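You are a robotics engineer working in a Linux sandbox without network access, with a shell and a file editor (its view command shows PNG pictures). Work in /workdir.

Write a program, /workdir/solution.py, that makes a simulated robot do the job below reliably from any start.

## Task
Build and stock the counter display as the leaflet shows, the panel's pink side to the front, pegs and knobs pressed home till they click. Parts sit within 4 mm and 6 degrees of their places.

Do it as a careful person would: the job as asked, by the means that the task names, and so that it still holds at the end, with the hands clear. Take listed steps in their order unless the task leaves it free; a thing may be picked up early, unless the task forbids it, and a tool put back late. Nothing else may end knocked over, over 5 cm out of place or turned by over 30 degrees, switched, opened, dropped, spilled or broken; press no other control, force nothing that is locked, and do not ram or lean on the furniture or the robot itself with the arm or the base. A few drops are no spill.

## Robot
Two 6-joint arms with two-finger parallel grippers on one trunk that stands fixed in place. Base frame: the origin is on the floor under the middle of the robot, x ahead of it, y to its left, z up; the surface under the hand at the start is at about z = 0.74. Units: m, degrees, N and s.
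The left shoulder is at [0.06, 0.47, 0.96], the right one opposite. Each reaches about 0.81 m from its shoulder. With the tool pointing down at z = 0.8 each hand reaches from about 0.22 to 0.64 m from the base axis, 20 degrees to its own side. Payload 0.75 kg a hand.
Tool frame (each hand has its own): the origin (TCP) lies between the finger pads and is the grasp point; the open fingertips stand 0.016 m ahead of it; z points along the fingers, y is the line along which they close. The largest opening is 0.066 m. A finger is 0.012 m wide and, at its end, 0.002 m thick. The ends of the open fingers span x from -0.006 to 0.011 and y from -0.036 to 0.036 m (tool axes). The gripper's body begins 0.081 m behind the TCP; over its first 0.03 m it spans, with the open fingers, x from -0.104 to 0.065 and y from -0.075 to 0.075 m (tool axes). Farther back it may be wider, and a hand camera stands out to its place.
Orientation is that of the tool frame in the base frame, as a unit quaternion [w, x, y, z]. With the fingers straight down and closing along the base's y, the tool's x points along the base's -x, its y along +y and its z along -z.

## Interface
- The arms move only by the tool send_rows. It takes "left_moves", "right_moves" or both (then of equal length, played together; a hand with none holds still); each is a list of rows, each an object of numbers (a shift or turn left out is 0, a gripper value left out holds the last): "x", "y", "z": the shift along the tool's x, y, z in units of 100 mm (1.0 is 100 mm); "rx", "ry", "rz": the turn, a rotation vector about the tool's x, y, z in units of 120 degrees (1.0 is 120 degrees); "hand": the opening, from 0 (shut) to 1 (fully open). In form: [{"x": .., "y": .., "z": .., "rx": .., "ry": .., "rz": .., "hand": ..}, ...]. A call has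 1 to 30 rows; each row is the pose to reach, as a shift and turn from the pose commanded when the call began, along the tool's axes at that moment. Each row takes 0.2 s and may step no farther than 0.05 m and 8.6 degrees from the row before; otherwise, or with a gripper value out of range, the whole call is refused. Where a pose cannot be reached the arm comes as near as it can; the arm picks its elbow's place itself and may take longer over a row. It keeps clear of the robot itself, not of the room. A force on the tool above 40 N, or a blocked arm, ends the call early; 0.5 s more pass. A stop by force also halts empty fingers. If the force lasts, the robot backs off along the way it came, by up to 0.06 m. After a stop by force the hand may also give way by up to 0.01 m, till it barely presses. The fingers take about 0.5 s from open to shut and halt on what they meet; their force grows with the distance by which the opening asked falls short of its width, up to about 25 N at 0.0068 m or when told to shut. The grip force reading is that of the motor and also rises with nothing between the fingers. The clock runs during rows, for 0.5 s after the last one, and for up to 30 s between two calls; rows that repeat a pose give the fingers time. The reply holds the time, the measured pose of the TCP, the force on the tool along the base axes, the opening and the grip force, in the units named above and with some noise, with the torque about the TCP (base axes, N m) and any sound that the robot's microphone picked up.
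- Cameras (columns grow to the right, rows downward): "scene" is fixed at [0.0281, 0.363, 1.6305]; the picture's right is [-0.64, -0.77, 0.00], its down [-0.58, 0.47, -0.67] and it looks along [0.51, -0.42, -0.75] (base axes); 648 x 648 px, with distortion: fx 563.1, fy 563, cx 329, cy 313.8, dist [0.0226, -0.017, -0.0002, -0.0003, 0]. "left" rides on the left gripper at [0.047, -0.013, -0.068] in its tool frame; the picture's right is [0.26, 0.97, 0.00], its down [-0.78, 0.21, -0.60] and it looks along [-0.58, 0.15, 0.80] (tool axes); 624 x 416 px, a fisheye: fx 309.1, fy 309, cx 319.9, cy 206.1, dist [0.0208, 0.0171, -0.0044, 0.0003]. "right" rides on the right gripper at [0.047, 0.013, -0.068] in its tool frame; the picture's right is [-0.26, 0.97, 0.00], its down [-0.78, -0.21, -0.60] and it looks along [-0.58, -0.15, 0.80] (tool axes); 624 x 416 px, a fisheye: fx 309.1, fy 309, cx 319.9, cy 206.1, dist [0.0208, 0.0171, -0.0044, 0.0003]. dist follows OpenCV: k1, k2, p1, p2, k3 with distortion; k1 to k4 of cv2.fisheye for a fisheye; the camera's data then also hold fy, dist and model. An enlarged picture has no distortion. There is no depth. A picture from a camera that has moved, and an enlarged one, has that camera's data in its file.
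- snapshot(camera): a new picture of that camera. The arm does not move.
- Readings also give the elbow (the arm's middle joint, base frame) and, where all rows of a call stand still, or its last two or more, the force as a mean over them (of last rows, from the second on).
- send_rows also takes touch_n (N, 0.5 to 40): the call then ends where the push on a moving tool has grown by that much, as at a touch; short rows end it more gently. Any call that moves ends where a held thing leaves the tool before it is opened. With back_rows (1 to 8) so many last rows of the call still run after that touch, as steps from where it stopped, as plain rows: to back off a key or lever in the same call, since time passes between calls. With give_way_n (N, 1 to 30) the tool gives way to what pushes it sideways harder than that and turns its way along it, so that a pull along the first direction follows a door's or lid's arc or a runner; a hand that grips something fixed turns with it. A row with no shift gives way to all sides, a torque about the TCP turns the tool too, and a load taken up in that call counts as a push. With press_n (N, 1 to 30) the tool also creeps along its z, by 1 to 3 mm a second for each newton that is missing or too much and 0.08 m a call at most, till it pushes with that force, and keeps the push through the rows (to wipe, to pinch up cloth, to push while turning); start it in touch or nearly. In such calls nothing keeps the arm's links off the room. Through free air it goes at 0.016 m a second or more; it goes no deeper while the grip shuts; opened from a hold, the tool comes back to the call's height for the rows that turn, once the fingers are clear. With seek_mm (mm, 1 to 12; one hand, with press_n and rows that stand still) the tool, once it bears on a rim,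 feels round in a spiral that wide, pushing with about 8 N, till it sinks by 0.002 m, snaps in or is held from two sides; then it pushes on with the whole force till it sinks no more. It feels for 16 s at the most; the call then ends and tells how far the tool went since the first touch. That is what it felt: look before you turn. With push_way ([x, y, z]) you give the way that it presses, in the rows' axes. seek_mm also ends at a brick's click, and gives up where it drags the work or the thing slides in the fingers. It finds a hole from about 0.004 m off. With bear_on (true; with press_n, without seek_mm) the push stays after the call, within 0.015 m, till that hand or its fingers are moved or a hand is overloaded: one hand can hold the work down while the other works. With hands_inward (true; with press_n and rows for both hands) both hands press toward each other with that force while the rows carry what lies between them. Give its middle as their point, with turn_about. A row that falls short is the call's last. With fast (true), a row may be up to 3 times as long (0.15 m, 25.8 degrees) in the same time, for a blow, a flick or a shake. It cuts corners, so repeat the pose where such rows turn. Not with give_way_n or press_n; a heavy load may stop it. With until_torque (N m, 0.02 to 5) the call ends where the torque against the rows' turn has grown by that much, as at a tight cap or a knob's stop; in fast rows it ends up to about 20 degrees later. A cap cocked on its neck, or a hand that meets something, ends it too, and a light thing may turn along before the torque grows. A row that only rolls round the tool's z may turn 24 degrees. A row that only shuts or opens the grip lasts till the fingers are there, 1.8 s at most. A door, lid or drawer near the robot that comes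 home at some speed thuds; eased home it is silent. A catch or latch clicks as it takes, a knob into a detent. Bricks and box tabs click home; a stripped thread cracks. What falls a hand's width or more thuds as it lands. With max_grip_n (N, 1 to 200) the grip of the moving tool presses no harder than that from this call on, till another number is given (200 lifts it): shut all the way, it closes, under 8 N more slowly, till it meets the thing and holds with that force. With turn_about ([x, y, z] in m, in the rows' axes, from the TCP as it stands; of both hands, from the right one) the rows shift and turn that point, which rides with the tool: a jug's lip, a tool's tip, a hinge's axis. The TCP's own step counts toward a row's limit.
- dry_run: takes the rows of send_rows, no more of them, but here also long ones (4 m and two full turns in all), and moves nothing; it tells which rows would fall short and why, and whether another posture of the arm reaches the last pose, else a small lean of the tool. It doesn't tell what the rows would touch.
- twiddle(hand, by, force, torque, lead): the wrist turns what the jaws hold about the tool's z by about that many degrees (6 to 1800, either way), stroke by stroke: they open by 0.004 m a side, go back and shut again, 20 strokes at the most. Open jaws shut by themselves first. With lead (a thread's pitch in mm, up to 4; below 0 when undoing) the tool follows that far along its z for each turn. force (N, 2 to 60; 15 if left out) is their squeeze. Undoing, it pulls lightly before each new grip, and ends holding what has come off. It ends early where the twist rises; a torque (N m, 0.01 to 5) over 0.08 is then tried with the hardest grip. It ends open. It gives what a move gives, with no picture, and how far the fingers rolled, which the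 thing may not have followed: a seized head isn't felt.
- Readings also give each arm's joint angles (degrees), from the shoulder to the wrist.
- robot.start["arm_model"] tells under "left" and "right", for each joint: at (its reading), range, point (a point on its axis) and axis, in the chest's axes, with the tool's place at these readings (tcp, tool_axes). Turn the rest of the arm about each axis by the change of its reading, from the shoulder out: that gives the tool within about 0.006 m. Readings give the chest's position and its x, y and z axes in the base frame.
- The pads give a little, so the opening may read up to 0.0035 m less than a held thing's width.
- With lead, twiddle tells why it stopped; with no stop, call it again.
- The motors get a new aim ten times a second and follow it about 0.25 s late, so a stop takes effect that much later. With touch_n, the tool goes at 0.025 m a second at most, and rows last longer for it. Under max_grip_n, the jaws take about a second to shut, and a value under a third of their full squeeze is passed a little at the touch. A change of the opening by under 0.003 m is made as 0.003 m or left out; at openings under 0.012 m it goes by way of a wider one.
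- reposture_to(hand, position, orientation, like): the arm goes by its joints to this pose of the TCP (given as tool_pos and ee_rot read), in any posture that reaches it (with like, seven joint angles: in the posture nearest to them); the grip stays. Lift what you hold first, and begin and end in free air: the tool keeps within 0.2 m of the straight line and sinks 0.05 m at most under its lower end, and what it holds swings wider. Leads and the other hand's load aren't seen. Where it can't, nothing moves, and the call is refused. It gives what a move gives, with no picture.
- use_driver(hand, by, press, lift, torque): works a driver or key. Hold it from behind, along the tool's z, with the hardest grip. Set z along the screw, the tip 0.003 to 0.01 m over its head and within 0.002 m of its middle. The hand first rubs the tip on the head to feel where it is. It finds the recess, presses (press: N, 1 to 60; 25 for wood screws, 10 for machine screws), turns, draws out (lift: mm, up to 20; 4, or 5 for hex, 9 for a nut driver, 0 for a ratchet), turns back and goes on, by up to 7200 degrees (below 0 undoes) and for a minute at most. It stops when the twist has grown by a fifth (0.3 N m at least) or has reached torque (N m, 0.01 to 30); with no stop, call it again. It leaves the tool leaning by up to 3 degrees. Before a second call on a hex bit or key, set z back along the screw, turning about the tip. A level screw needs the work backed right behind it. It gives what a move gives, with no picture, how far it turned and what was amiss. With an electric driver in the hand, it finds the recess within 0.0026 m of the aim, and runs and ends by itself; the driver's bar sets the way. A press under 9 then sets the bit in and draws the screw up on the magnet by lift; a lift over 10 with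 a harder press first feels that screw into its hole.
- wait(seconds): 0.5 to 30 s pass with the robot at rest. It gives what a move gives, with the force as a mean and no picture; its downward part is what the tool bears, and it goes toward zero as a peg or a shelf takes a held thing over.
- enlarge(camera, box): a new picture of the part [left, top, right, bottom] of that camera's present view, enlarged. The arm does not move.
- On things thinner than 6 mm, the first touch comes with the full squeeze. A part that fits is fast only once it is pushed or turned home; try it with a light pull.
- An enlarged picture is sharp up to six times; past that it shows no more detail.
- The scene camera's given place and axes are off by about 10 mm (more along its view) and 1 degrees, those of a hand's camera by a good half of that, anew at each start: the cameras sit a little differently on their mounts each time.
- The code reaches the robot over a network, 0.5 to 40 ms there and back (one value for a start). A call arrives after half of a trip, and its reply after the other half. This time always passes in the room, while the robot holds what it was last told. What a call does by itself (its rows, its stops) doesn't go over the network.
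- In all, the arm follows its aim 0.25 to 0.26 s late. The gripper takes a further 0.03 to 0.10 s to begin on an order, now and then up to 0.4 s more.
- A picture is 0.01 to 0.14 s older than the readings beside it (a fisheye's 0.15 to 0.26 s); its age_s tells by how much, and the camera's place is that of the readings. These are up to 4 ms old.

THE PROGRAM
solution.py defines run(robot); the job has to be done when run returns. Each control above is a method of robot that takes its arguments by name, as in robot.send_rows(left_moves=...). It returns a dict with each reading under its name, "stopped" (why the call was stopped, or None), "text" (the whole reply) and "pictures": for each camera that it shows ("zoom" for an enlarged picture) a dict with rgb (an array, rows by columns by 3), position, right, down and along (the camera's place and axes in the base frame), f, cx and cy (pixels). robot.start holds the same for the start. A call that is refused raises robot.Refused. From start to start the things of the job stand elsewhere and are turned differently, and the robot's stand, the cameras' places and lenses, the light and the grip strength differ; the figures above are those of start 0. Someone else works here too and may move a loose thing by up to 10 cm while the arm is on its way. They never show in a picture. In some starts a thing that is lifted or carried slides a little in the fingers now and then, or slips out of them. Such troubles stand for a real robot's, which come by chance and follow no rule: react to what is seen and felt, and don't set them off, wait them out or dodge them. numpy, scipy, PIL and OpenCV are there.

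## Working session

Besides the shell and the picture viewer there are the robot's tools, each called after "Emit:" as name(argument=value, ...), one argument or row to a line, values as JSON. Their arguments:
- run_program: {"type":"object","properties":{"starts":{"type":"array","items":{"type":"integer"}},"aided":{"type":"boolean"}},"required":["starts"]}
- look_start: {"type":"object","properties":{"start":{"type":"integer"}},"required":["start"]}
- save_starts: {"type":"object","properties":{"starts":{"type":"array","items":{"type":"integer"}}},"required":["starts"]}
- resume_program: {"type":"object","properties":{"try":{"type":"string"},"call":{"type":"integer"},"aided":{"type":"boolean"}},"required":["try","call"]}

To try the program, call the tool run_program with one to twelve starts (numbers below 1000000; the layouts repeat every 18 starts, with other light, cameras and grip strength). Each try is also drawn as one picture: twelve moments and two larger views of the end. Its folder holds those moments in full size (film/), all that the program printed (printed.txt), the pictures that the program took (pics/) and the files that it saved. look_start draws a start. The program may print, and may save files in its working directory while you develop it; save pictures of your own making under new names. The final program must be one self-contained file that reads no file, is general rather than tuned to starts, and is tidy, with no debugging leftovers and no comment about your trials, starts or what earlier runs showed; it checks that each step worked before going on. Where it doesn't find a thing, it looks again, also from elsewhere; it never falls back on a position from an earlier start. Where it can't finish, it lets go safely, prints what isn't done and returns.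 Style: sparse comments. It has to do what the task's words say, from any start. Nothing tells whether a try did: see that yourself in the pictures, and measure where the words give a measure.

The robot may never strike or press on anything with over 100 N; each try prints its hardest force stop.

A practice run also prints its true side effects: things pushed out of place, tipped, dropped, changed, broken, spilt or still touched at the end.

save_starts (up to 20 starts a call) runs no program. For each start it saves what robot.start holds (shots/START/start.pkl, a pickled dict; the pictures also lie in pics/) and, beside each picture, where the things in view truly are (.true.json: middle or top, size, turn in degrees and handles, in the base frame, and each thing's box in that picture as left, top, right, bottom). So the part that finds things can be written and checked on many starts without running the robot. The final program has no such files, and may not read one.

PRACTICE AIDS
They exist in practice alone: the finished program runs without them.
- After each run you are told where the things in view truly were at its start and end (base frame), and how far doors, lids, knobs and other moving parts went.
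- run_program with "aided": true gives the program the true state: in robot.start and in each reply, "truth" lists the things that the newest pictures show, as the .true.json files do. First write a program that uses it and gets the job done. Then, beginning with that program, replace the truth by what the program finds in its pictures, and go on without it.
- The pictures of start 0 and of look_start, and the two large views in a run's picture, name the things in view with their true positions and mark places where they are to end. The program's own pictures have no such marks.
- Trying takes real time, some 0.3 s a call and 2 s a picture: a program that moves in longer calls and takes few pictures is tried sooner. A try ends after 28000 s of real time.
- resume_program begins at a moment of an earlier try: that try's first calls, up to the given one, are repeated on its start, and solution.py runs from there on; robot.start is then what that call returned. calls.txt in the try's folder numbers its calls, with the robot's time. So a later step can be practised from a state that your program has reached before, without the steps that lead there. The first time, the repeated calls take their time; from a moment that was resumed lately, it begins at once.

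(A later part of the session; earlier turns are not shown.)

```bash
cd /workdir; wc -l src/*.py dev/*.py; cat solution.py; cat src/01_math.py src/02_parts.py
```

```text
   276 src/01_math.py
   116 src/02_parts.py
   228 src/03_vision.py
    91 src/04_belief.py
   157 src/05_arm.py
   248 src/06_motion.py
   205 src/07_looking.py
   208 src/08_finding.py
   162 src/09_handling.py
   228 src/10_base.py
   236 src/11_mating.py
   188 src/12_build.py
    11 dev/an0.py
    31 dev/an1.py
    11 dev/an2.py
    30 dev/an3.py
    13 dev/an4.py
    38 dev/c1.py
     9 dev/d1.py
    18 dev/d2.py
    17 dev/d3.py
    21 dev/d4.py
    16 dev/d5.py
    21 dev/d6.py
    17 dev/d7.py
    17 dev/d8.py
    25 dev/d9.py
    27 dev/dry.py
     9 dev/e1.py
    11 dev/ed.py
    38 dev/f1.py
    45 dev/f2.py
    30 dev/f3.py
    15 dev/h1.py
    14 dev/h2.py
    94 dev/harness.py
   123 dev/k0.py
    12 dev/kn.py
    79 dev/lib.py
    22 dev/log.py
    60 dev/m0.py
    31 dev/m1.py
    18 dev/m2.py
    10 dev/m3.py
    15 dev/m4.py
    14 dev/mv.py
    17 dev/off.py
    30 dev/p1.py
    20 dev/p2.py
    26 dev/p3.py
    13 dev/r1.py
     5 dev/r2.py
     3 dev/r3.py
    17 dev/r4.py
     4 dev/r5.py
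    39 dev/s1.py
     7 dev/t1.py
    31 dev/t2.py
     9 dev/t3.py
     6 dev/t4.py
    12 dev/t5.py
    11 dev/t6.py
    23 dev/t7.py
  3578 total
import sys; sys.path.insert(0,'/workdir/dev')
from harness import *
def run(robot):
    w=begin(robot,Builder,which(robot,['051_start7/panel','042_start16/panel']));peeking(w)
    lib.TRIES=1;steps(w,[('peg%d'%k,w.plant_peg,w.pegs[k],HOLES[k]) for k in range(4)])
"""Builds and stocks the counter display with two arms, guided by its own pictures."""
import contextlib
import copy
import functools
import itertools

import cv2
import numpy as np
from scipy.spatial import ConvexHull
from scipy.spatial.distance import cdist
from scipy.spatial.transform import Rotation

MM = 1e-3
DEG = np.pi / 180
X, Y, Z = np.eye(3)
TABLE = 0.74
RNG = np.random.default_rng(0)


class Trouble(Exception):
    """A step that did not work."""


# ---------------------------------------------------------------- geometry

def unit(v):
    v = np.asarray(v, float)
    return v / np.maximum(np.linalg.norm(v, axis=-1, keepdims=True), 1e-12)


def norm(v):
    return np.linalg.norm(v, axis=-1)


def rot(vector):
    return Rotation.from_rotvec(vector).as_matrix()


def rotvec(matrix):
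    return Rotation.from_matrix(matrix).as_rotvec()


def pose(position=(0, 0, 0), rotation=np.eye(3)):
    m = np.zeros(np.broadcast_shapes(np.shape(position)[:-1], np.shape(rotation)[:-2]) + (4, 4))
    m[..., :3, :3], m[..., :3, 3], m[..., 3, 3] = rotation, position, 1
    return m


def turn(vector):
    return pose(rotation=rot(vector))


def spin(axis, angles):
    """Rotation matrices about one of the coordinate axes."""
    i, j = (axis + 1) % 3, (axis + 2) % 3
    m = np.zeros(np.shape(angles) + (3, 3))
    m[..., axis, axis] = 1
    m[..., i, i] = m[..., j, j] = np.cos(angles)
    m[..., j, i], m[..., i, j] = np.sin(angles), -np.sin(angles)
    return m


def inv(m):
    back = np.swapaxes(m[..., :3, :3], -1, -2)
    return pose(-(back @ m[..., :3, 3:])[..., 0], back)


def apply(m, points):
    if np.ndim(points) == 1:
        return m[..., :3, :3] @ np.asarray(points) + m[..., :3, 3]
    return np.asarray(points) @ np.swapaxes(m[..., :3, :3], -1, -2) + m[..., None, :3, 3]


def nudge(twist):
    return pose(twist[:3], rot(twist[3:]))


def offset(a, b):
    """The shift and turn, in a's axes, that lead from pose a to pose b."""
    d = inv(a) @ b
    return np.r_[d[:3, 3], rotvec(d[:3, :3])]


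def shifted(m, shift):
    return pose(shift) @ m


def adjoint(m):
    """Carries a twist from the frame m to the frame in which m is given."""
    r = m[:3, :3]
    return np.block([[r, np.cross(m[:3, 3], r.T).T], [np.zeros((3, 3)), r]])


def frame(position, z, y):
    z = unit(z)
    y = unit(y - z * (y * z).sum(-1, keepdims=True))
    return pose(position, np.stack(np.broadcast_arrays(np.cross(y, z), y, z), -1))


def between(a, b, shares):
    """Poses on the straight way from a to b."""
    shares = np.asarray(shares, float)[:, None]
    return pose(a[:3, 3] + shares * (b - a)[:3, 3], a[:3, :3] @ rot(shares * offset(a, b)[3:]))


def alignment(a, b):
    """The smallest rotation that takes direction a to direction b."""
    return rot(unit(np.cross(a, b) + 1e-9 * np.cross(a, (0.3, 0.5, 0.8))) * angle_between(a, b))


def grid(*axes):
    return np.stack(np.meshgrid(*axes, indexing="ij"), -1).reshape(-1, len(axes))


def variances(shift, twist):
    """A covariance from spreads in mm and degrees."""
    return np.diag(np.r_[np.ones(3) * shift * MM, np.ones(3) * twist * DEG] ** 2)


def heading(angle):
    return np.stack([np.cos(angle), np.sin(angle), np.zeros(np.shape(angle))], -1)


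def bearing(v):
    return np.arctan2(v[..., 1], v[..., 0])


def wrap(angle):
    return (angle + np.pi) % (2 * np.pi) - np.pi


def angle_between(a, b):
    return np.arccos(np.clip((unit(a) * unit(b)).sum(-1), -1, 1))


def aim(position, azimuth, tilt, roll=0.0):
    """A tool pose that points down, leaned by tilt towards azimuth and rolled about itself."""
    return pose(position, spin(2, azimuth) @ spin(1, np.pi - tilt) @ spin(2, roll))


# ---------------------------------------------------------------- shapes

class Solid:
    """A convex piece, kept as half spaces."""

    def __init__(self, corners):
        self.corners = np.asarray(corners, float)
        planes = ConvexHull(self.corners).equations
        self.planes = planes[np.unique(planes.round(6), axis=0, return_index=True)[1]]
        self.centre = (self.corners.min(0) + self.corners.max(0)) / 2
        self.radius = norm(self.corners - self.centre).max()

    def distance(self, points):
        return (points @ self.planes[:, :3].T + self.planes[:, 3]).max(-1)

    def blocks(self, points, eye):
        """Whether the piece lies between each point and the eye."""
        way = eye - points
        along = np.clip(((self.centre - points) * way).sum(1) / (way * way).sum(1), 0, 1)
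        near = norm(points + along[:, None] * way - self.centre) < self.radius
        height = points[near] @ self.planes[:, :3].T + self.planes[:, 3]
        slope = way[near] @ self.planes[:, :3].T
        t = -height / np.where(abs(slope) < 1e-12, 1e-12, slope)
        enter = np.where(slope <= -1e-12, t, 0).max(1, initial=0)
        leave = np.where(slope > -1e-12, t, 1).min(1, initial=1)
        near[near] = enter < leave
        return near


class Shape:
    """A part's solids, and the edges and round outlines by which a picture shows it. Sizes in mm."""

    def __init__(self, colour, spacing=1.0, roughness=0.12):
        self.colour, self.spacing, self.roughness = colour, spacing * MM, roughness * MM
        self.shiny = colour == "steel"  # its rim mirrors the room, so only abrupt changes count as its edges
        self.solids, self.rods, self.creases = [], [], []
        self.marks = np.zeros((0, 4, 3))  # point, tangent and the normals of the two faces
        self.groups = np.zeros(0, int)

    def _add(self, marks):
        self.marks = np.concatenate([self.marks, marks])
        self.groups = np.r_[self.groups, np.full(len(marks), self.groups.max(initial=-1) + 1)]
        return self

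    def edge(self, a, b, first, second):
        a, b = np.array(a) * MM, np.array(b) * MM
        n = max(2, int(norm(b - a) / self.spacing))
        return self._add(np.array([[a + (b - a) * (i + 0.5) / n, unit(b - a), unit(first), unit(second)]
                                   for i in range(n)]))

    def block(self, corners, edges=True):
        solid = Solid(np.array(corners) * MM)
        self.solids.append(solid)
        on = abs(solid.corners @ solid.planes[:, :3].T + solid.planes[:, 3]) < 1e-7
        for i, j in itertools.combinations(range(len(solid.planes)), 2):
            ends = solid.corners[on[:, i] & on[:, j]] / MM
            if edges and len(ends) == 2:
                self.edge(*ends, solid.planes[i, :3], solid.planes[j, :3])
        return self

    def box(self, xs, ys, zs, edges=True):
        return self.block(list(itertools.product(xs, ys, zs)), edges)

    def arcs(self, radius, z, first, second):
        """Marks on a circle round the z axis; the faces' normals are given by their radial and axial parts."""
        spokes = ring_of(Z, max(16, int(2 * np.pi * radius * MM / self.spacing)))
        marks = [(radius * spokes + z * Z) * MM, np.cross(Z, spokes)] + [unit(a * spokes + b * Z) for a, b in (first, second)]
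        return np.array_split(np.stack(marks, 1), 4)

    def hole(self, centre, face, radius, chamfer=0.0):
        """The rim of a round hole in a face."""
        turned = alignment(Z, face)
        for marks in self.arcs(radius, 0, (-chamfer, 1), (-1, 0)):
            self._add(marks @ turned.T + np.outer((1, 0, 0, 0), centre) * MM)
        return self

    def lathe(self, *profile, sharp=(), joints=()):
        """A convex piece turned round the z axis, from (radius, z) points that rise. The sharp ones of them
        show as edges, the joints with other pieces never, and the others where they are on the outline."""
        profile = np.array(profile, float)
        self.solids.append(Solid([(r * s + z * Z) * MM for r, z in profile for s in ring_of(Z, 12)]))
        self.rods += [np.r_[a, b] * MM for a, b in zip(profile, profile[1:])]
        normals = [(0, -1), *np.diff(profile, axis=0)[:, ::-1] * [1, -1], (0, 1)]
        for k, (radius, z) in enumerate(profile):
            for marks in self.arcs(radius, z, normals[k], normals[k + 1]) if radius and k not in joints else ():
                self._add(marks) if k in sharp else self.creases.append(marks)
        return self

    def distance(self, points):
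        return np.min([s.distance(points) for s in self.solids], axis=0)

    def radius(self):
        return max(solid.radius for solid in self.solids)

    def beads(self):
        """Small spheres (x, y, z, radius) that stand in for the shape while it is carried."""
        beads = []
        for solid in self.solids:
            on = abs(solid.corners @ solid.planes[:, :3].T + solid.planes[:, 3]) < 1e-7
            for i, j in itertools.combinations(range(len(on)), 2):
                a, b = solid.corners[[i, j]]
                if (on[i] & on[j]).sum() > 1:
                    beads += [np.r_[c, 0] for c in np.linspace(a, b, int(norm(b - a) / 0.012) + 2)]
        beads = np.array(beads)
        return beads[np.unique((beads / 0.004).round(), axis=0, return_index=True)[1]]

    def joined(self):
        """Drops the edges that lie in a joint between two pieces; holes are added after this."""
        point, _, first, second = self.marks.transpose(1, 0, 2)
        keep = (self.distance(point + 2e-4 * (first - 0.3 * second)) > 0) & \
               (self.distance(point + 2e-4 * (second - 0.3 * first)) > 0)
        self.marks, self.groups = self.marks[keep], self.groups[keep]
        return self

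    def outline(self, eye):
        """Edge marks and their groups as seen from eye, round outlines included."""
        extra = [marks[((marks[:, 2:] * (eye - marks[:, :1])).sum(-1) > 0).sum(1) == 1] for marks in self.creases]
        for r0, z0, r1, z1 in self.rods:
            taper = (r0 - r1) / (z1 - z0)
            cosine = (r0 - (eye[2] - z0) * taper) / max(norm(eye[:2]), 1e-9)
            for side in (-1, 1) if abs(cosine) < 0.95 else ():
                spoke = heading(bearing(eye) + side * np.arccos(cosine))
                a, b = r0 * spoke + z0 * Z, r1 * spoke + z1 * Z
                n = max(2, int(norm(b - a) / self.spacing))
                normal, lean = unit(spoke + taper * Z), 1e-3 * unit(eye - a)
                extra.append(np.array([[a + (b - a) * (i + 0.5) / n, unit(b - a), normal + lean, normal - lean]
                                       for i in range(n)]))
        groups = [np.full(len(marks), 1000 + k) for k, marks in enumerate(extra)]
        return np.concatenate([self.marks] + extra), np.concatenate([self.groups] + groups)


def ring_of(axis, n):
    a = unit(np.cross(axis, X if abs(axis[0]) < 0.8 else Y))
    angles = (np.arange(n) * 2 * np.pi / n)[:, None]
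    return a * np.cos(angles) + np.cross(axis, a) * np.sin(angles)


# ---------------------------------------------------------------- the parts (mm)

BASE_HEIGHT, SOCKET_U, SOCKET_V = 34.0, 142.0, 48.0
WELLS, WELL_V, WELL_DEPTH = (-75.0, 0.0, 75.0), -40.0, 12.0
POST_HEIGHT, TENON_X, TENON_LENGTH = 185.0, 4.0, 26.0
PANEL_HEIGHT, HEADER_HEIGHT = 132.0, 50.0
HOLES, HOLE_DROP = (-96.0, -32.0, 32.0, 96.0), 18.0
CARD_HOLE, CARD_OUT = 13.0, 24.0
STUB, TUB_HEIGHT = 7.5, 42.0
KNOB_FLAT = 12.5


def ball(radius, z, angle):
    return [(round(radius * np.sin(a), 3), z - radius * np.cos(a)) for a in np.arange(0, angle + 1, 18) * DEG]


def base_shape():
    """x runs along the base, y to its rear; the origin is the middle of its top."""
    shape = Shape("white", 2.0).box((-165, 165), (-75, 75), (-BASE_HEIGHT, 0))
    for u in (-SOCKET_U, SOCKET_U):
        for a, b in ((X, Y), (Y, -X), (-X, -Y), (-Y, X)):
            middle = np.array([u, SOCKET_V, 0]) + 8.2 * a
            shape.edge(middle - 8.0 * b, middle + 8.0 * b, Z, -a)
    for u in WELLS:
        shape.hole((u, WELL_V, 0), Z, 22.2)
    return shape


def post_shape():
    """x is the way the groove opens; the origin is the foot of the dowel."""
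    foot = -POST_HEIGHT
    shape = Shape("wood", 1.5).box((-8, 8), (-11, 11), (foot, 0))
    for s in (-1, 1):
        shape.block([(x, s * y, z) for x in (8, 15.9) for y, z in ((11, 0), (4.6, 0), (3, -3.7), (3, foot), (11, foot))])
    shape.block([(TENON_X + a * half, b * half, foot - drop) for a, b in grid((-1, 1), (-1, 1))
                 for half, drop in ((8, 0), (8, TENON_LENGTH - 3), (6.5, TENON_LENGTH))])
    return shape.joined().lathe((2.8, 0), (2.8, 8), (1.55, 10), sharp=(2,), joints=(0,))


def panel_shape():
    """x runs along the panel, y to its rear; the origin is the middle of its top edge."""
    shape = Shape("pink", 1.5).box((-136.5, 136.5), (-2.5, 2.5), (-PANEL_HEIGHT, 0))
    for u in HOLES:
        shape.hole((u, -2.5, -HOLE_DROP), -Y, 4.2).hole((u, 2.5, -HOLE_DROP), Y, 4.2)
    return shape


def header_shape():
    return Shape("white", 2.0).box((-136.5, 136.5), (-2.5, 2.5), (-HEADER_HEIGHT, 0))


def peg_shape():
    """z runs towards the stub; the origin is the face of the collar that meets the panel."""
    shape = Shape("steel", 0.7, 0.17).lathe((9.5, -3), (9.5, 0), sharp=(0, 1))
    shape.lathe((5, -43), (5, -3), joints=(0, 1)).lathe((3.7, 0), (3.7, 5.7), (2.7, STUB), joints=(0,))
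    return shape.lathe((2.6, -52.3), (6, -47.5), (6, -45.4), (5, -43), sharp=(0,), joints=(3,))


def card_shape(colour):
    """y runs to the card's back; the origin is the middle of its hole."""
    shape = Shape(colour, 1.0).box((-24, 24), (-1, 1), (CARD_HOLE - 82, CARD_HOLE))
    shape.box((-28, 28), (-5, 5), (CARD_HOLE - 72, CARD_HOLE - 42), edges=False).joined()
    return shape.hole((0, -1, 0), -Y, 7.5).hole((0, 1, 0), Y, 7.5)


def knob_shape():
    """Nearly a ball; the origin is its middle, and the hole opens towards -z."""
    return Shape("pink", 1.5, 0.8).lathe(*ball(13.2, 0, 180))


def tub_shape(colour):
    """The origin is the middle of the lid's top."""
    shape = Shape(colour, 1.0).lathe((21, -9), (21, 0), sharp=(0, 1))
    shape.solids.append(Solid([(z * Z + 20 * s) * MM for z in (-42, -9) for s in ring_of(Z, 12)]))
    return shape


def rack_shape(half_length, half_width, height):
    """A block that is screwed down by a tab at each end."""
    shape = Shape("wood").box((-half_length, half_length), (-half_width, half_width), (0, height), False)
    return shape.box((-half_length - 24, half_length + 24), (-11, 11), (0, 6), False)


def fingers_shape(width):
    """The fingers' outline as the hand's own camera sees it, in the tool frame."""
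    shape = Shape("finger", 0.8)
    corners = np.array([(13.5, 12.0, -8), (8.7, 1.5, 16), (8.7, 0, 16), (-1.1, -0.15, 15.65), (-11.8, 2.8, -14)])
    front, back, inner, outer = (1, 0, 0.35), (-1, 0, 0.33), (0, -1, -0.08), (0, 1, 0.3)
    for side in (-1, 1):
        flip = np.array([1, side, 1])
        line = (corners + Y * width / MM / 2) * flip
        for i, (first, second) in enumerate(((front, outer), (front, Z), (inner, Z), (inner, back))):
            shape.edge(line[i], line[i + 1], flip * first, flip * second)
    return shape


def finger_beads():
    """Spheres that fill one finger, whose tip's inner face lies at y = 0."""
    beads = []
    for z in (15, 12, 8.5, 4, -1.5, -8, -16, -26, -38, -50, -64):
        left, right = np.interp(z, (-64, -52, -14, 16), (-22, -29, -11.8, -1.1)), np.interp(z, (-64, -52, -35, 16), (22, 33, 21, 8.7))
        inner, outer = 0.094 * (16 - z), np.interp(z, (-64, -40, -8, 16), (28, 24, 12, 1.5))
        radius = (outer - inner) / 2
        count = int((right - left) / max(1.6 * radius, 3.5)) + 1
        beads += [(x, inner + radius, z, radius) for x in np.linspace(left + radius, right - radius, count)]
    return np.array(beads) * MM


def palm_beads(side):
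    """Spheres that fill the gripper's body, both cameras and the wrist."""
    beads = [(x, y, -84, 15) for x in (-8, 5) for y in np.linspace(-64, 64, 9)]
    beads += [(x, 0, -110, 27) for x in (-18, 0)] + [(-52, 0, -122, 17), (26, 0, -94, 14)]
    beads += [(x, y, z, 15) for x, z in ((-72, -123), (-78, -108), (-93, -115), (-94, -105)) for y in (-10, 10)]
    beads += [(55, -15 * side, -77, 13), (38, -10 * side, -84, 9), (0, 0, -150, 40), (0, 0, -195, 36)]
    return np.array(beads) * MM
```

```bash
cd /workdir; cat src/04_belief.py src/05_arm.py src/06_motion.py
```

```text
# ---------------------------------------------------------------- what is believed

class Belief:
    """One Gaussian over small corrections to every uncertain pose and joint."""

    def __init__(self, size=216):
        self.cov = np.zeros((size, size))
        self.members = []

    def enrol(self, member, count):
        first = self.members[-1].slot.stop if self.members else 0
        self.members.append(member)
        return slice(first, first + count)

    def reset(self, slot, cov):
        self.cov[slot], self.cov[:, slot] = 0, 0
        self.cov[slot, slot] = cov

    def rewrite(self, slot, rows):
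        self.cov[slot] = rows @ self.cov
        self.cov[:, slot] = self.cov @ rows.T

    def learn(self, rows, info, pull, floor):
        shared = self.cov @ rows.T
        gain = shared @ np.linalg.inv(np.eye(len(rows)) + info @ (rows @ shared + floor))
        self.cov -= gain @ info @ shared.T
        self.cov = (self.cov + self.cov.T) / 2
        step = gain @ pull
        for member in self.members:
            member.correct(step[member.slot])

    def save(self):
        return self.cov.copy(), [(member, dict(vars(member))) for member in self.members]

    def restore(self, saved):
        self.cov = saved[0].copy()
        for member, state in saved[1]:
            vars(member).update(state)


class Body:
    """An uncertain pose, given in the room or in another body."""

    def __init__(self, belief, name, shape=None):
        self.belief, self.name, self.shape = belief, name, shape
        self.slot = belief.enrol(self, 6)
        self.parent, self.local, self.known = None, np.eye(4), False
        self.beads = shape.beads() if shape else None

    @property
    def pose(self):
        return self.parent.pose @ self.local if self.parent else self.local

    @property
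    def position(self):
        return self.pose[:3, 3]

    def correct(self, step):
        if step.any():
            self.local = self.local @ nudge(step)

    def slope(self):
        """How this body's twist in the room follows the belief's corrections."""
        rows = self.parent.slope() if self.parent else np.zeros((6, len(self.belief.cov)))
        rows[:, self.slot] += adjoint(self.pose)
        return rows

    def slope_from(self, other):
        return adjoint(inv(self.pose)) @ (self.slope() - (other.slope() if other else 0))

    def put(self, place, cov, parent=None, about=None):
        """Starts afresh at a pose in the room; cov is given in the frame `about`."""
        self.parent, self.known = parent, True
        self.local = inv(parent.pose) @ place if parent else place
        self.belief.reset(self.slot, 0)
        self.loosen(cov, about)

    def loosen(self, cov, about=None):
        carry = np.eye(6) if about is None else adjoint(inv(self.pose) @ about)
        self.belief.cov[self.slot, self.slot] += carry @ cov @ carry.T

    def attach(self, parent):
        place = self.pose
        self.belief.rewrite(self.slot, self.slope_from(parent))
        self.parent, self.local = parent, inv(parent.pose) @ place if parent else place

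    def doubt(self, other, point=(0, 0, 0)):
        """The covariance of a point of this body against another body, in the room's axes."""
        rows = self.pose[:3, :3] @ (adjoint(inv(pose(point))) @ self.slope_from(other))[:3]
        return rows @ self.belief.cov @ rows.T

# ---------------------------------------------------------------- an arm

UPPER, FOREARM, HAND = np.array([0.05955, 0, 0.3]), 0.3, 0.2
LIMITS = np.array([[-170, -100, 12, -165, 10, -170], [170, 68, 170, 165, 122, 170]]) * DEG
SAG = np.array([0, 1.44, 0.7, 5, 3.2, 5]) * DEG
FRICTION = np.array([0.13, 0.47, 0.35, 0.15, 0.2, 0.18]) * DEG
LOAD_FRICTION = np.array([0, 0.66, 0.1, 0, 0, 0]) * DEG
STIFFNESS = np.array([200, 200, 400, 56, 88, 56])
WANDER = variances(0.5, 0.12)
OPENING = 0.066
FINGER = finger_beads()


def leeway(q):
    """How far joints are from their limits, and from folding the gripper against the forearm."""
    folded = np.maximum(103 * DEG - q[..., 4], 100 * DEG - abs(q[..., 5]))
    return np.minimum(np.minimum(q - LIMITS[0], LIMITS[1] - q).min(-1), folded)


class Arm:
    """Kinematics and their errors. Joint angles are the motors' own unless they are called true."""

    def __init__(self, belief, side, start):
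        self.belief, self.side, self.sign = belief, side, 1 if side == "left" else -1
        self.mirror = np.array([self.sign, 1, 1, self.sign, 1, self.sign])
        self.shoulder = np.add(start["arm_model"][side]["point"][1], start["chest position"])
        self.slot = belief.enrol(self, 15)
        self.errors = np.zeros(15)  # each joint's offset, its give under weight, and the shoulder's shift
        belief.reset(self.slot, np.diag(np.r_[np.array([0.9, 0.4, 0.4, 3, 1.5, 3, 0, 0.3, 0.5, 4, 4, 4]) * DEG,
                                              [5 * MM] * 3] ** 2))
        self.palm = palm_beads(self.sign)
        self.load, self.held_width, self.opening, self.way_out = None, 0.0, OPENING, None
        self.read(start)
        self.command = self.flange(self.joints)
        self.drift, self.stick = np.zeros(6), np.zeros(6)  # what is learnt of the joints' sag and friction
        self.calls = np.inf  # since the commanded pose was last known for sure
        self.tool, self.camera = Body(belief, side + " tool"), Body(belief, side)
        self.tool.put(self.pose, WANDER, self)
        self.mount = inv(self.command) @ camera_pose(start["pictures"][side])
        self.camera.put(self.tool.pose @ self.mount, variances(np.array([3.2, 3.2, 6.5]), 0.35), self.tool)

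    def read(self, reply):
        w, x, y, z = reply[self.side + "_ee_rot"]
        reading = pose(reply[self.side + "_tool_pos"], Rotation.from_quat([x, y, z, w]).as_matrix())
        angles = np.delete(reply[self.side + "_joint angles"], 2) * DEG * self.mirror
        reading[:3, :3] = between(reading, self.flange(angles), [0.4])[0, :3, :3]
        self.joints = self.refine(angles, reading)
        self.width = reply[self.side + "_grip_width"]
        self.force = np.array(reply.get(self.side + "_mean force", reply[self.side + "_wrist_force"]))

    def refine(self, joints, reading):
        """The joints near the given ones that lead to a pose that was read."""
        for _ in range(2):
            now = self.flange(joints)
            miss = np.r_[(reading - now)[:3, 3], rotvec(reading[:3, :3] @ now[:3, :3].T)]
            slope = self.jacobian(joints)
            joints = joints + np.linalg.solve(slope.T @ slope + 1e-5 * np.eye(6), slope.T @ miss)
        return joints

    def chain(self, q):
        """The points and directions of the six axes, and the tool's pose."""
        r1 = spin(2, -q[..., 0])
        r2 = r1 @ spin(1, q[..., 1])
        r3 = r2 @ spin(1, q[..., 2])
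        r5 = r3 @ spin(2, -q[..., 3]) @ spin(1, q[..., 4])
        elbow = self.shoulder + r2 @ UPPER
        wrist = elbow + FOREARM * r3[..., 2]
        shoulder = np.broadcast_to(self.shoulder, elbow.shape)
        points = np.stack([shoulder, shoulder, elbow, wrist, wrist, wrist], -2)
        axes = np.stack([-r1[..., 2], r1[..., 1], r1[..., 1], -r3[..., 2], r5[..., 1], -r5[..., 2]], -2)
        return points, axes, pose(wrist + HAND * r5[..., 2], r5 @ spin(2, -q[..., 5]))

    def flange(self, q):
        return self.chain(q)[2]

    def jacobian(self, q, point=None):
        points, axes, tool = self.chain(q)
        return np.vstack([np.cross(axes, (tool[:3, 3] if point is None else point) - points).T, axes.T])

    def weight(self, q):
        """The torque of the arm's own weight about each joint, in a measure of its own."""
        points, axes, tool = self.chain(q)
        masses = (points[..., 2, :], 1.0, 2), (points[..., 3, :], 0.7, 5), (apply(tool, (-0.012, 0, -0.12)), 1.0, 6)
        return sum(mass * (np.arange(6) < n) * (axes * np.cross(at[..., None, :] - points, -Z)).sum(-1)
                   for at, mass, n in masses)

    def true(self, q):
        return q + self.errors[:6] + self.errors[6:12] * self.weight(q)

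    @property
    def pose(self):
        return shifted(self.flange(self.true(self.joints)), self.errors[12:])

    def slope(self):
        rows = np.zeros((6, len(self.belief.cov)))
        turns = self.jacobian(self.true(self.joints), -self.errors[12:])
        rows[:, self.slot] = np.hstack([turns, turns * self.weight(self.joints), np.eye(6, 3)])
        return rows

    def correct(self, step):
        self.errors = self.errors + step

    def wander(self, since):
        """Lets the part of the tool's error that no joint explains change with the way gone."""
        keep = np.exp(-abs(self.joints - since).sum() / 1.2)
        self.belief.rewrite(self.tool.slot, keep * np.eye(len(self.belief.cov))[self.tool.slot])
        self.tool.local = nudge(keep * offset(np.eye(4), self.tool.local))
        self.tool.loosen((1 - keep ** 2) * WANDER)

    def tool_at(self, q):
        return shifted(self.flange(self.true(q)), self.errors[12:]) @ self.tool.local

    def solve(self, goal):
        """The joints that bring the tool to its true poses, and the slack (reachable if positive)."""
        goal = goal @ inv(self.tool.local)
        way = goal[..., :3, 3] - HAND * goal[..., :3, 2] - self.shoulder - self.errors[12:]
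        upper, crank, span = norm(UPPER), np.arctan2(UPPER[0], UPPER[2]), norm(way)
        bend = np.arccos(np.clip((span ** 2 - upper ** 2 - FOREARM ** 2) / (2 * upper * FOREARM), -1, 1))
        q1, q3 = -bearing(way), bend + crank
        q2 = np.arctan2(norm(way[..., :2]), way[..., 2]) - crank \
            - np.arctan2(FOREARM * np.sin(bend), upper + FOREARM * np.cos(bend))
        r = spin(1, -q2 - q3) @ spin(2, q1) @ goal[..., :3, :3]
        true = np.stack([q1, q2, q3, -bearing(r[..., :2, 2]), np.arccos(np.clip(r[..., 2, 2], -1, 1)),
                         -np.arctan2(r[..., 2, 1], -r[..., 2, 0])], -1)
        q = 2 * true - self.true(true)
        return q, np.minimum(leeway(q), (upper + FOREARM - 0.002 - span) / 0.06)

    def play(self, q):
        return FRICTION + self.stick + LOAD_FRICTION * abs(self.weight(q))

    def rest(self, q):
        """The command under which the joints stay at q without leaning on their friction."""
        return q - SAG * self.weight(q) + self.drift

    def give(self, q, force):
        """What the command has to add for the tool to push with a force, and a torque if one follows it."""
        return self.jacobian(q)[:len(force)].T @ force / STIFFNESS

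    def hand_beads(self, width):
        finger = FINGER + [0, width / 2, 0, 0]
        return np.vstack([finger, finger * [1, -1, 1, 1], self.palm])

    def beads(self, q, width=None, load=None):
        """Centres and radii of spheres that fill the arm and, if given, spheres that ride on the tool."""
        points, _, tool = self.chain(self.true(q))
        hand = self.hand_beads(self.width if width is None else width)
        hand = hand if load is None else np.vstack([hand, load])
        shoulder, elbow, wrist = (points[..., k:k + 1, :] for k in (1, 2, 3))
        links = [shoulder + np.linspace(0, 1, 5)[:, None] * (elbow - shoulder),
                 elbow + np.linspace(0.12, 0.9, 8)[:, None] * (wrist - elbow)]
        centres = np.concatenate(links + [apply(tool @ self.tool.local, hand[:, :3])], -2)
        return centres + self.errors[12:], np.r_[0.07, 0.06, 0.06, 0.065, 0.05, [0.038] * 8, hand[:, 3]]

    def load_beads(self):
        if self.load:
            return np.column_stack([apply(self.load.local, self.load.beads[:, :3]), self.load.beads[:, 3]])

# ---------------------------------------------------------------- moving

EFFORT = np.array([0.55, 0.5, 0.4, 0.2, 0.22, 0.14])  # metres of way that a radian of each joint counts for
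HARDLY = np.array([0.02, 0.03, 0.04, 0.2, 0.08, 0.2]) * DEG
MARGIN = 0.022
PLATFORM_X, PLATFORM_Z = 0.185, 0.84


def eased(length):
    """Shares of a way that is `length` full steps long, slow at both ends."""
    steps = np.r_[0.5, np.ones(max(0, int(np.ceil(length - 1.45)))), 0.6, 0.27, 0.1]
    return np.cumsum(steps) / steps.sum()


def strides(poses, step, turn_step):
    """The length of each move between poses, in steps of the given sizes."""
    turns = norm(rotvec(np.swapaxes(poses[:-1, :3, :3], 1, 2) @ poses[1:, :3, :3]))
    return np.maximum(norm(np.diff(poses[:, :3, 3], axis=0)) / step, turns / turn_step)


class Mover:
    """Drives the arms and keeps them off what is known of the room."""

    def __init__(self, robot):
        self.robot = robot
        self.belief = Belief()
        self.left, self.right = self.arms = [Arm(self.belief, side, robot.start) for side in ("left", "right")]
        self.things, self.fixtures = [], []
        self.heard = ""

    def other(self, arm):
        return self.right if arm is self.left else self.left

    # ------------------------------------------------------------ clearance

    def obstacles(self, skip=()):
        return [(body.shape, body.pose) for body in self.things + self.fixtures if body.known and body not in skip]

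    def gaps(self, centres, radii, skip=(), arm=None, most=0.05, floor=TABLE):
        """For each set of spheres, its smallest gap to the room and to the given arm."""
        points = centres.reshape(-1, 3)
        sizes = np.broadcast_to(radii, centres.shape[:-1]).ravel()
        x, y, z = points.T
        gap = np.minimum(np.minimum(z - floor, np.maximum(x - PLATFORM_X, z - PLATFORM_Z)) - sizes, most)

        def within(low, high):
            near = np.flatnonzero((z < high[2] + sizes + most) & (z > low[2] - sizes - most))
            reach = (sizes[near] + most)[:, None]
            return near[((points[near] > low - reach) & (points[near] < high + reach)).all(1)]

        for shape, place in self.obstacles(skip):
            corners = apply(place, np.vstack([solid.corners for solid in shape.solids]))
            near = within(corners.min(0), corners.max(0))
            if len(near):
                gap[near] = np.minimum(gap[near], shape.distance(apply(inv(place), points[near])) - sizes[near])
        if arm:
            theirs, their_radii = arm.beads(arm.joints)
            for part in np.array_split(np.arange(len(theirs)), [5, 13]):
                reach = their_radii[part, None]
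                near = within((theirs[part] - reach).min(0), (theirs[part] + reach).max(0))
                if len(near):
                    apart = (cdist(points[near], theirs[part]) - their_radii[part]).min(1)
                    gap[near] = np.minimum(gap[near], apart - sizes[near] - 0.008)
        return gap.reshape(centres.shape[:-1]).min(-1)

    def clearance(self, arm, q, width=None, load=None, skip=(), alone=False):
        centres, radii = arm.beads(q, width, load)
        return self.gaps(centres, radii, [*skip, arm.load], None if alone else self.other(arm))

    def route(self, arm, goal, skip=()):
        """Corner points of a free way in joint space, if one is found."""
        ends = np.array([arm.joints, goal])
        load = arm.load_beads()
        room = self.clearance(arm, ends, None, load, skip)
        tools = arm.tool_at(ends)

        def reach(a, b):
            """How far the straight way from a to b is free."""
            q = np.linspace(a, b, int(norm((b - a) * EFFORT) / 0.012) + 2)
            gone = cdist(arm.tool_at(q)[:, :3, 3], tools[:, :3, 3])
            needed = np.minimum((room - 0.002 + 0.25 * gone).min(1), MARGIN)
            free = (leeway(q) > min(0, leeway(ends).min() - 0.01)) & (self.clearance(arm, q, None, load, skip) >= needed)
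            return b if free.all() else q[max(0, int(0.8 * (free.argmin() - 1)))]

        def grow(tree, towards):
            nearest = tree[norm((np.array([way[-1] for way in tree]) - towards) * EFFORT).argmin()]
            tree.append(nearest + [reach(nearest[-1], towards)])
            return tree[-1]

        def length(way):
            return norm(np.diff(way, axis=0) * EFFORT).sum() + 0.05 * len(way)

        if reach(ends[0], goal) is goal:
            return [goal]
        trees, found = [[[ends[0]]], [[ends[1]]]], []
        for k in range(500):
            up, back, inward = RNG.uniform(0, (0.25, 0.1, 0.1)) * RNG.uniform(0.2, 1)
            tool = tools[k % 2]
            aside = shifted(tool, up * Z - back * tool[:3, 2] + inward * unit((arm.shoulder - tool[:3, 3]) * [1, 1, 0]))
            drawn = ends[0] + RNG.uniform(0, 1, 6) * (ends[1] - ends[0]) + RNG.normal(size=6) * 0.3 - (0, 0.3, 0.1, 0, 0, 0)
            first = grow(trees[k % 2], arm.solve(aside)[0] if k < 8 or k % 6 < 2 else drawn)
            second = grow(trees[1 - k % 2], first[-1])
            if second[-1] is first[-1]:
                found.append((first + second[-2::-1])[::1 - 2 * (k % 2)])
            if found and k > 16:
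                break
        else:
            return None
        way = min(found, key=length)
        for _ in range(12 * len(way)):
            i, j = np.sort(RNG.choice(len(way) - 1, 2, replace=False)) if len(way) > 2 else (0, 0)
            a, b = (way[k] + share * (way[k + 1] - way[k]) for k, share in ((i, RNG.choice((0, 0, 0.5))), (j, RNG.choice((1, 1, 0.5)))))
            shorter = [corner for corner, _ in itertools.groupby(map(tuple, np.round(way[:i + 1] + [a, b] + way[j + 1:], 9)))]
            if length(shorter) < length(way) - 1e-6 and reach(a, b) is b:
                way = list(np.array(shorter))
        return way[1:]

    # ------------------------------------------------------------ commands

    def take(self, reply):
        for arm in self.arms:
            before = arm.joints
            arm.read(reply)
            arm.wander(before)
        self.heard += reply["text"]

    def send(self, arm, commands, hand=None, **options):
        """Plays joint commands as rows. Returns whether they all ran."""
        poses = [arm.command]
        for goal in arm.flange(np.array(commands)):
            n = int(strides(np.array([poses[-1], goal]), 0.049, 8.4 * DEG)[0]) + 1
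            poses += list(between(poses[-1], goal, np.arange(1, n + 1) / n))
        while len(poses) > 1:
            twists = np.array([offset(poses[0], goal) for goal in poses[1:31]])
            twists = twists[:np.argmax(np.r_[norm(twists[:, 3:]) > 160 * DEG, True])]
            rows = [dict(zip(("x", "y", "z", "rx", "ry", "rz"), map(float, np.r_[t[:3] * 10, t[3:] / (120 * DEG)])))
                    for t in twists]
            if hand is not None:
                rows[0]["hand"] = float(np.clip(hand / OPENING, 0, 1))
            reply = self.robot.send_rows(**{arm.side + "_moves": rows}, **options)
            self.take(reply)
            poses = poses[len(rows):]
            arm.command, arm.calls = poses[0], arm.calls + 1
            if reply["stopped"] or any(words in reply["text"] for words in ("stopped in row", "out of reach")):
                arm.command, arm.calls = arm.flange(arm.rest(arm.joints)), np.inf
                return False
        return True

    def follow(self, arm, path, force=None, hand=None, rest=False):
        """Leads the joints along a path, ahead of their sag and friction."""
        path = np.array(path)
        start, way = arm.joints, np.zeros(6)
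        commands = []
        forces = np.broadcast_to(np.zeros(3) if force is None else force, (len(path), np.shape(force)[-1] if np.ndim(force) else 3))
        for before, q, push in zip([start, *path], path, forces):
            way = np.where(abs(q - before) > 2e-5, np.sign(q - before), way)
            commands.append(arm.rest(q) + way * arm.play(q) + arm.give(q, push))
        done = self.send(arm, commands + commands[-1:] + [arm.rest(path[-1])] * rest, hand)
        if done and force is None:
            moved = abs(path[-1] - path[max(-len(path), -5)]) > 0.8 * DEG
            arm.drift = arm.drift + 0.4 * moved * np.clip(path[-1] - arm.joints, -0.6 * DEG, 0.6 * DEG)
        return done

    def resume(self, arm):
        """Makes the commanded pose known again."""
        goal = arm.flange(arm.rest(arm.joints) - arm.drift)
        x, y, z, w = Rotation.from_matrix(goal[:3, :3]).as_quat()
        try:
            self.take(self.robot.reposture_to(hand=arm.side, position=goal[:3, 3].tolist(), orientation=[w, x, y, z],
                                              like=np.insert(arm.joints * arm.mirror / DEG, 2, 0).tolist()))
        except self.robot.Refused:
            return
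        arm.command, arm.drift, arm.calls = goal, np.zeros(6), 0

    def travel(self, arm, goal, skip=(), pace=1.0, hand=None, way_made=True):
        """Goes round the obstacles to a pose or to joint angles."""
        if arm.calls > 15:
            self.resume(arm)
        if np.ndim(goal) == 2:
            goal, slack = arm.solve(goal)
            if slack < -0.03:
                raise Trouble(f"out of the {arm.side} arm's reach")
        way, path = self.route(arm, goal, skip), [arm.joints]
        if not way and not self.other(arm).load and way_made:
            self.park(self.other(arm), False)
            way = self.route(arm, goal, skip)
        if not way:
            raise Trouble(f"no free way for the {arm.side} arm")
        for corner in way:
            poses = arm.flange(np.linspace(path[-1], corner, 20))
            length = max(19 * strides(poses, 0.043, 7.5 * DEG).max(), abs(corner - path[-1]).max() / (9 * DEG))
            path += list(path[-1] + eased(length / pace)[:, None] * (corner - path[-1]))
        if not self.follow(arm, path[1:], hand=None if arm.load else hand, rest=True):
            raise Trouble(f"the {arm.side} arm was stopped on its way")

    def line(self, arm, goal, step=0.012, force=None):
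        """Moves the tool straight to a true pose, with a force behind it if one is given."""
        start = arm.tool.pose
        length = strides(np.array([start, goal]), step, min(step / 0.18, 7 * DEG))[0]
        path, slack = arm.solve(between(start, goal, eased(length)))
        if slack[-1] < -0.12:
            raise Trouble(f"out of the {arm.side} arm's reach")
        return self.follow(arm, path, force)

    def ease(self, arm, goal, step=0.003, force=np.zeros(3), learn=0.15):
        """A short, exact move. Joints that hardly have to turn keep their command; the others' misses are noted."""
        start, q = arm.joints, arm.solve(goal)[0]
        way = np.sign(q - start) * (abs(q - start) > HARDLY)
        first, last = (np.where(way.astype(bool) | force.any(), arm.rest(k) + way * arm.play(k) + arm.give(k, force),
                                arm.refine(start, arm.command)) for k in (start, q))
        shares = eased(norm((goal - arm.tool.pose)[:3, 3]) / step)
        done = self.send(arm, first + shares[1:, None] * (last - first))
        miss = learn * abs(way) * np.clip(q - arm.joints, -0.5 * DEG, 0.5 * DEG)
        arm.drift, arm.stick = arm.drift + miss, np.clip(arm.stick + way * miss, -0.7 * FRICTION, FRICTION)
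        return done

    def settle(self, arm, goal, point=(0, 0, 0), tolerance=0.6 * MM, lean=0.7 * DEG, tries=8, loose=None):
        """Corrects the tool till a point of it is where `goal` has it; along `loose` it matters less."""
        stretch = np.eye(3) - (0 if loose is None else 0.7 * np.outer(loose, loose))
        for _ in range(tries):
            q, now = arm.joints, arm.tool.pose
            miss, tilt = stretch @ (apply(goal, point) - apply(now, point)), rotvec(goal[:3, :3] @ now[:3, :3].T)
            if norm(miss) < tolerance and norm(tilt) < lean:
                return True
            slope = arm.jacobian(arm.true(q), apply(now, point) - arm.errors[12:])
            weight = 0.6 * tolerance / lean
            rows = np.vstack([stretch @ slope[:3], weight * slope[3:]])
            wish = np.r_[miss, weight * tilt * (norm(tilt) > 0.6 * lean)]
            step = np.linalg.solve(rows.T @ rows + np.diag([1e-5, 1e-3, 1e-5, 2e-3, 2e-3, 1e-4]), rows.T @ wish)
            step *= abs(step) * norm(rows.T) > 0.25 * tolerance
            held = arm.refine(q, arm.command) - arm.rest(q)
            edge = np.sign(step) * arm.play(q)
            held = np.where((edge - held) * step > 0, held + 0.85 * (edge - held), held)
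            if not self.send(arm, [arm.rest(q) + held + step] * 2):
                break
        return False

    def grip(self, arm, width, force=None):
        options = {} if force is None else {"max_grip_n": force}
        self.send(arm, [arm.refine(arm.joints, arm.command)], width, **options)

    def relax(self, arm):
        """Takes the push off the tool."""
        self.send(arm, [arm.rest(arm.joints)] * 2)

    def park(self, arm, way_made=True):
        self.travel(arm, aim((0.27, 0.45 * arm.sign, 1.07), 0, 5 * DEG), way_made=way_made)
```

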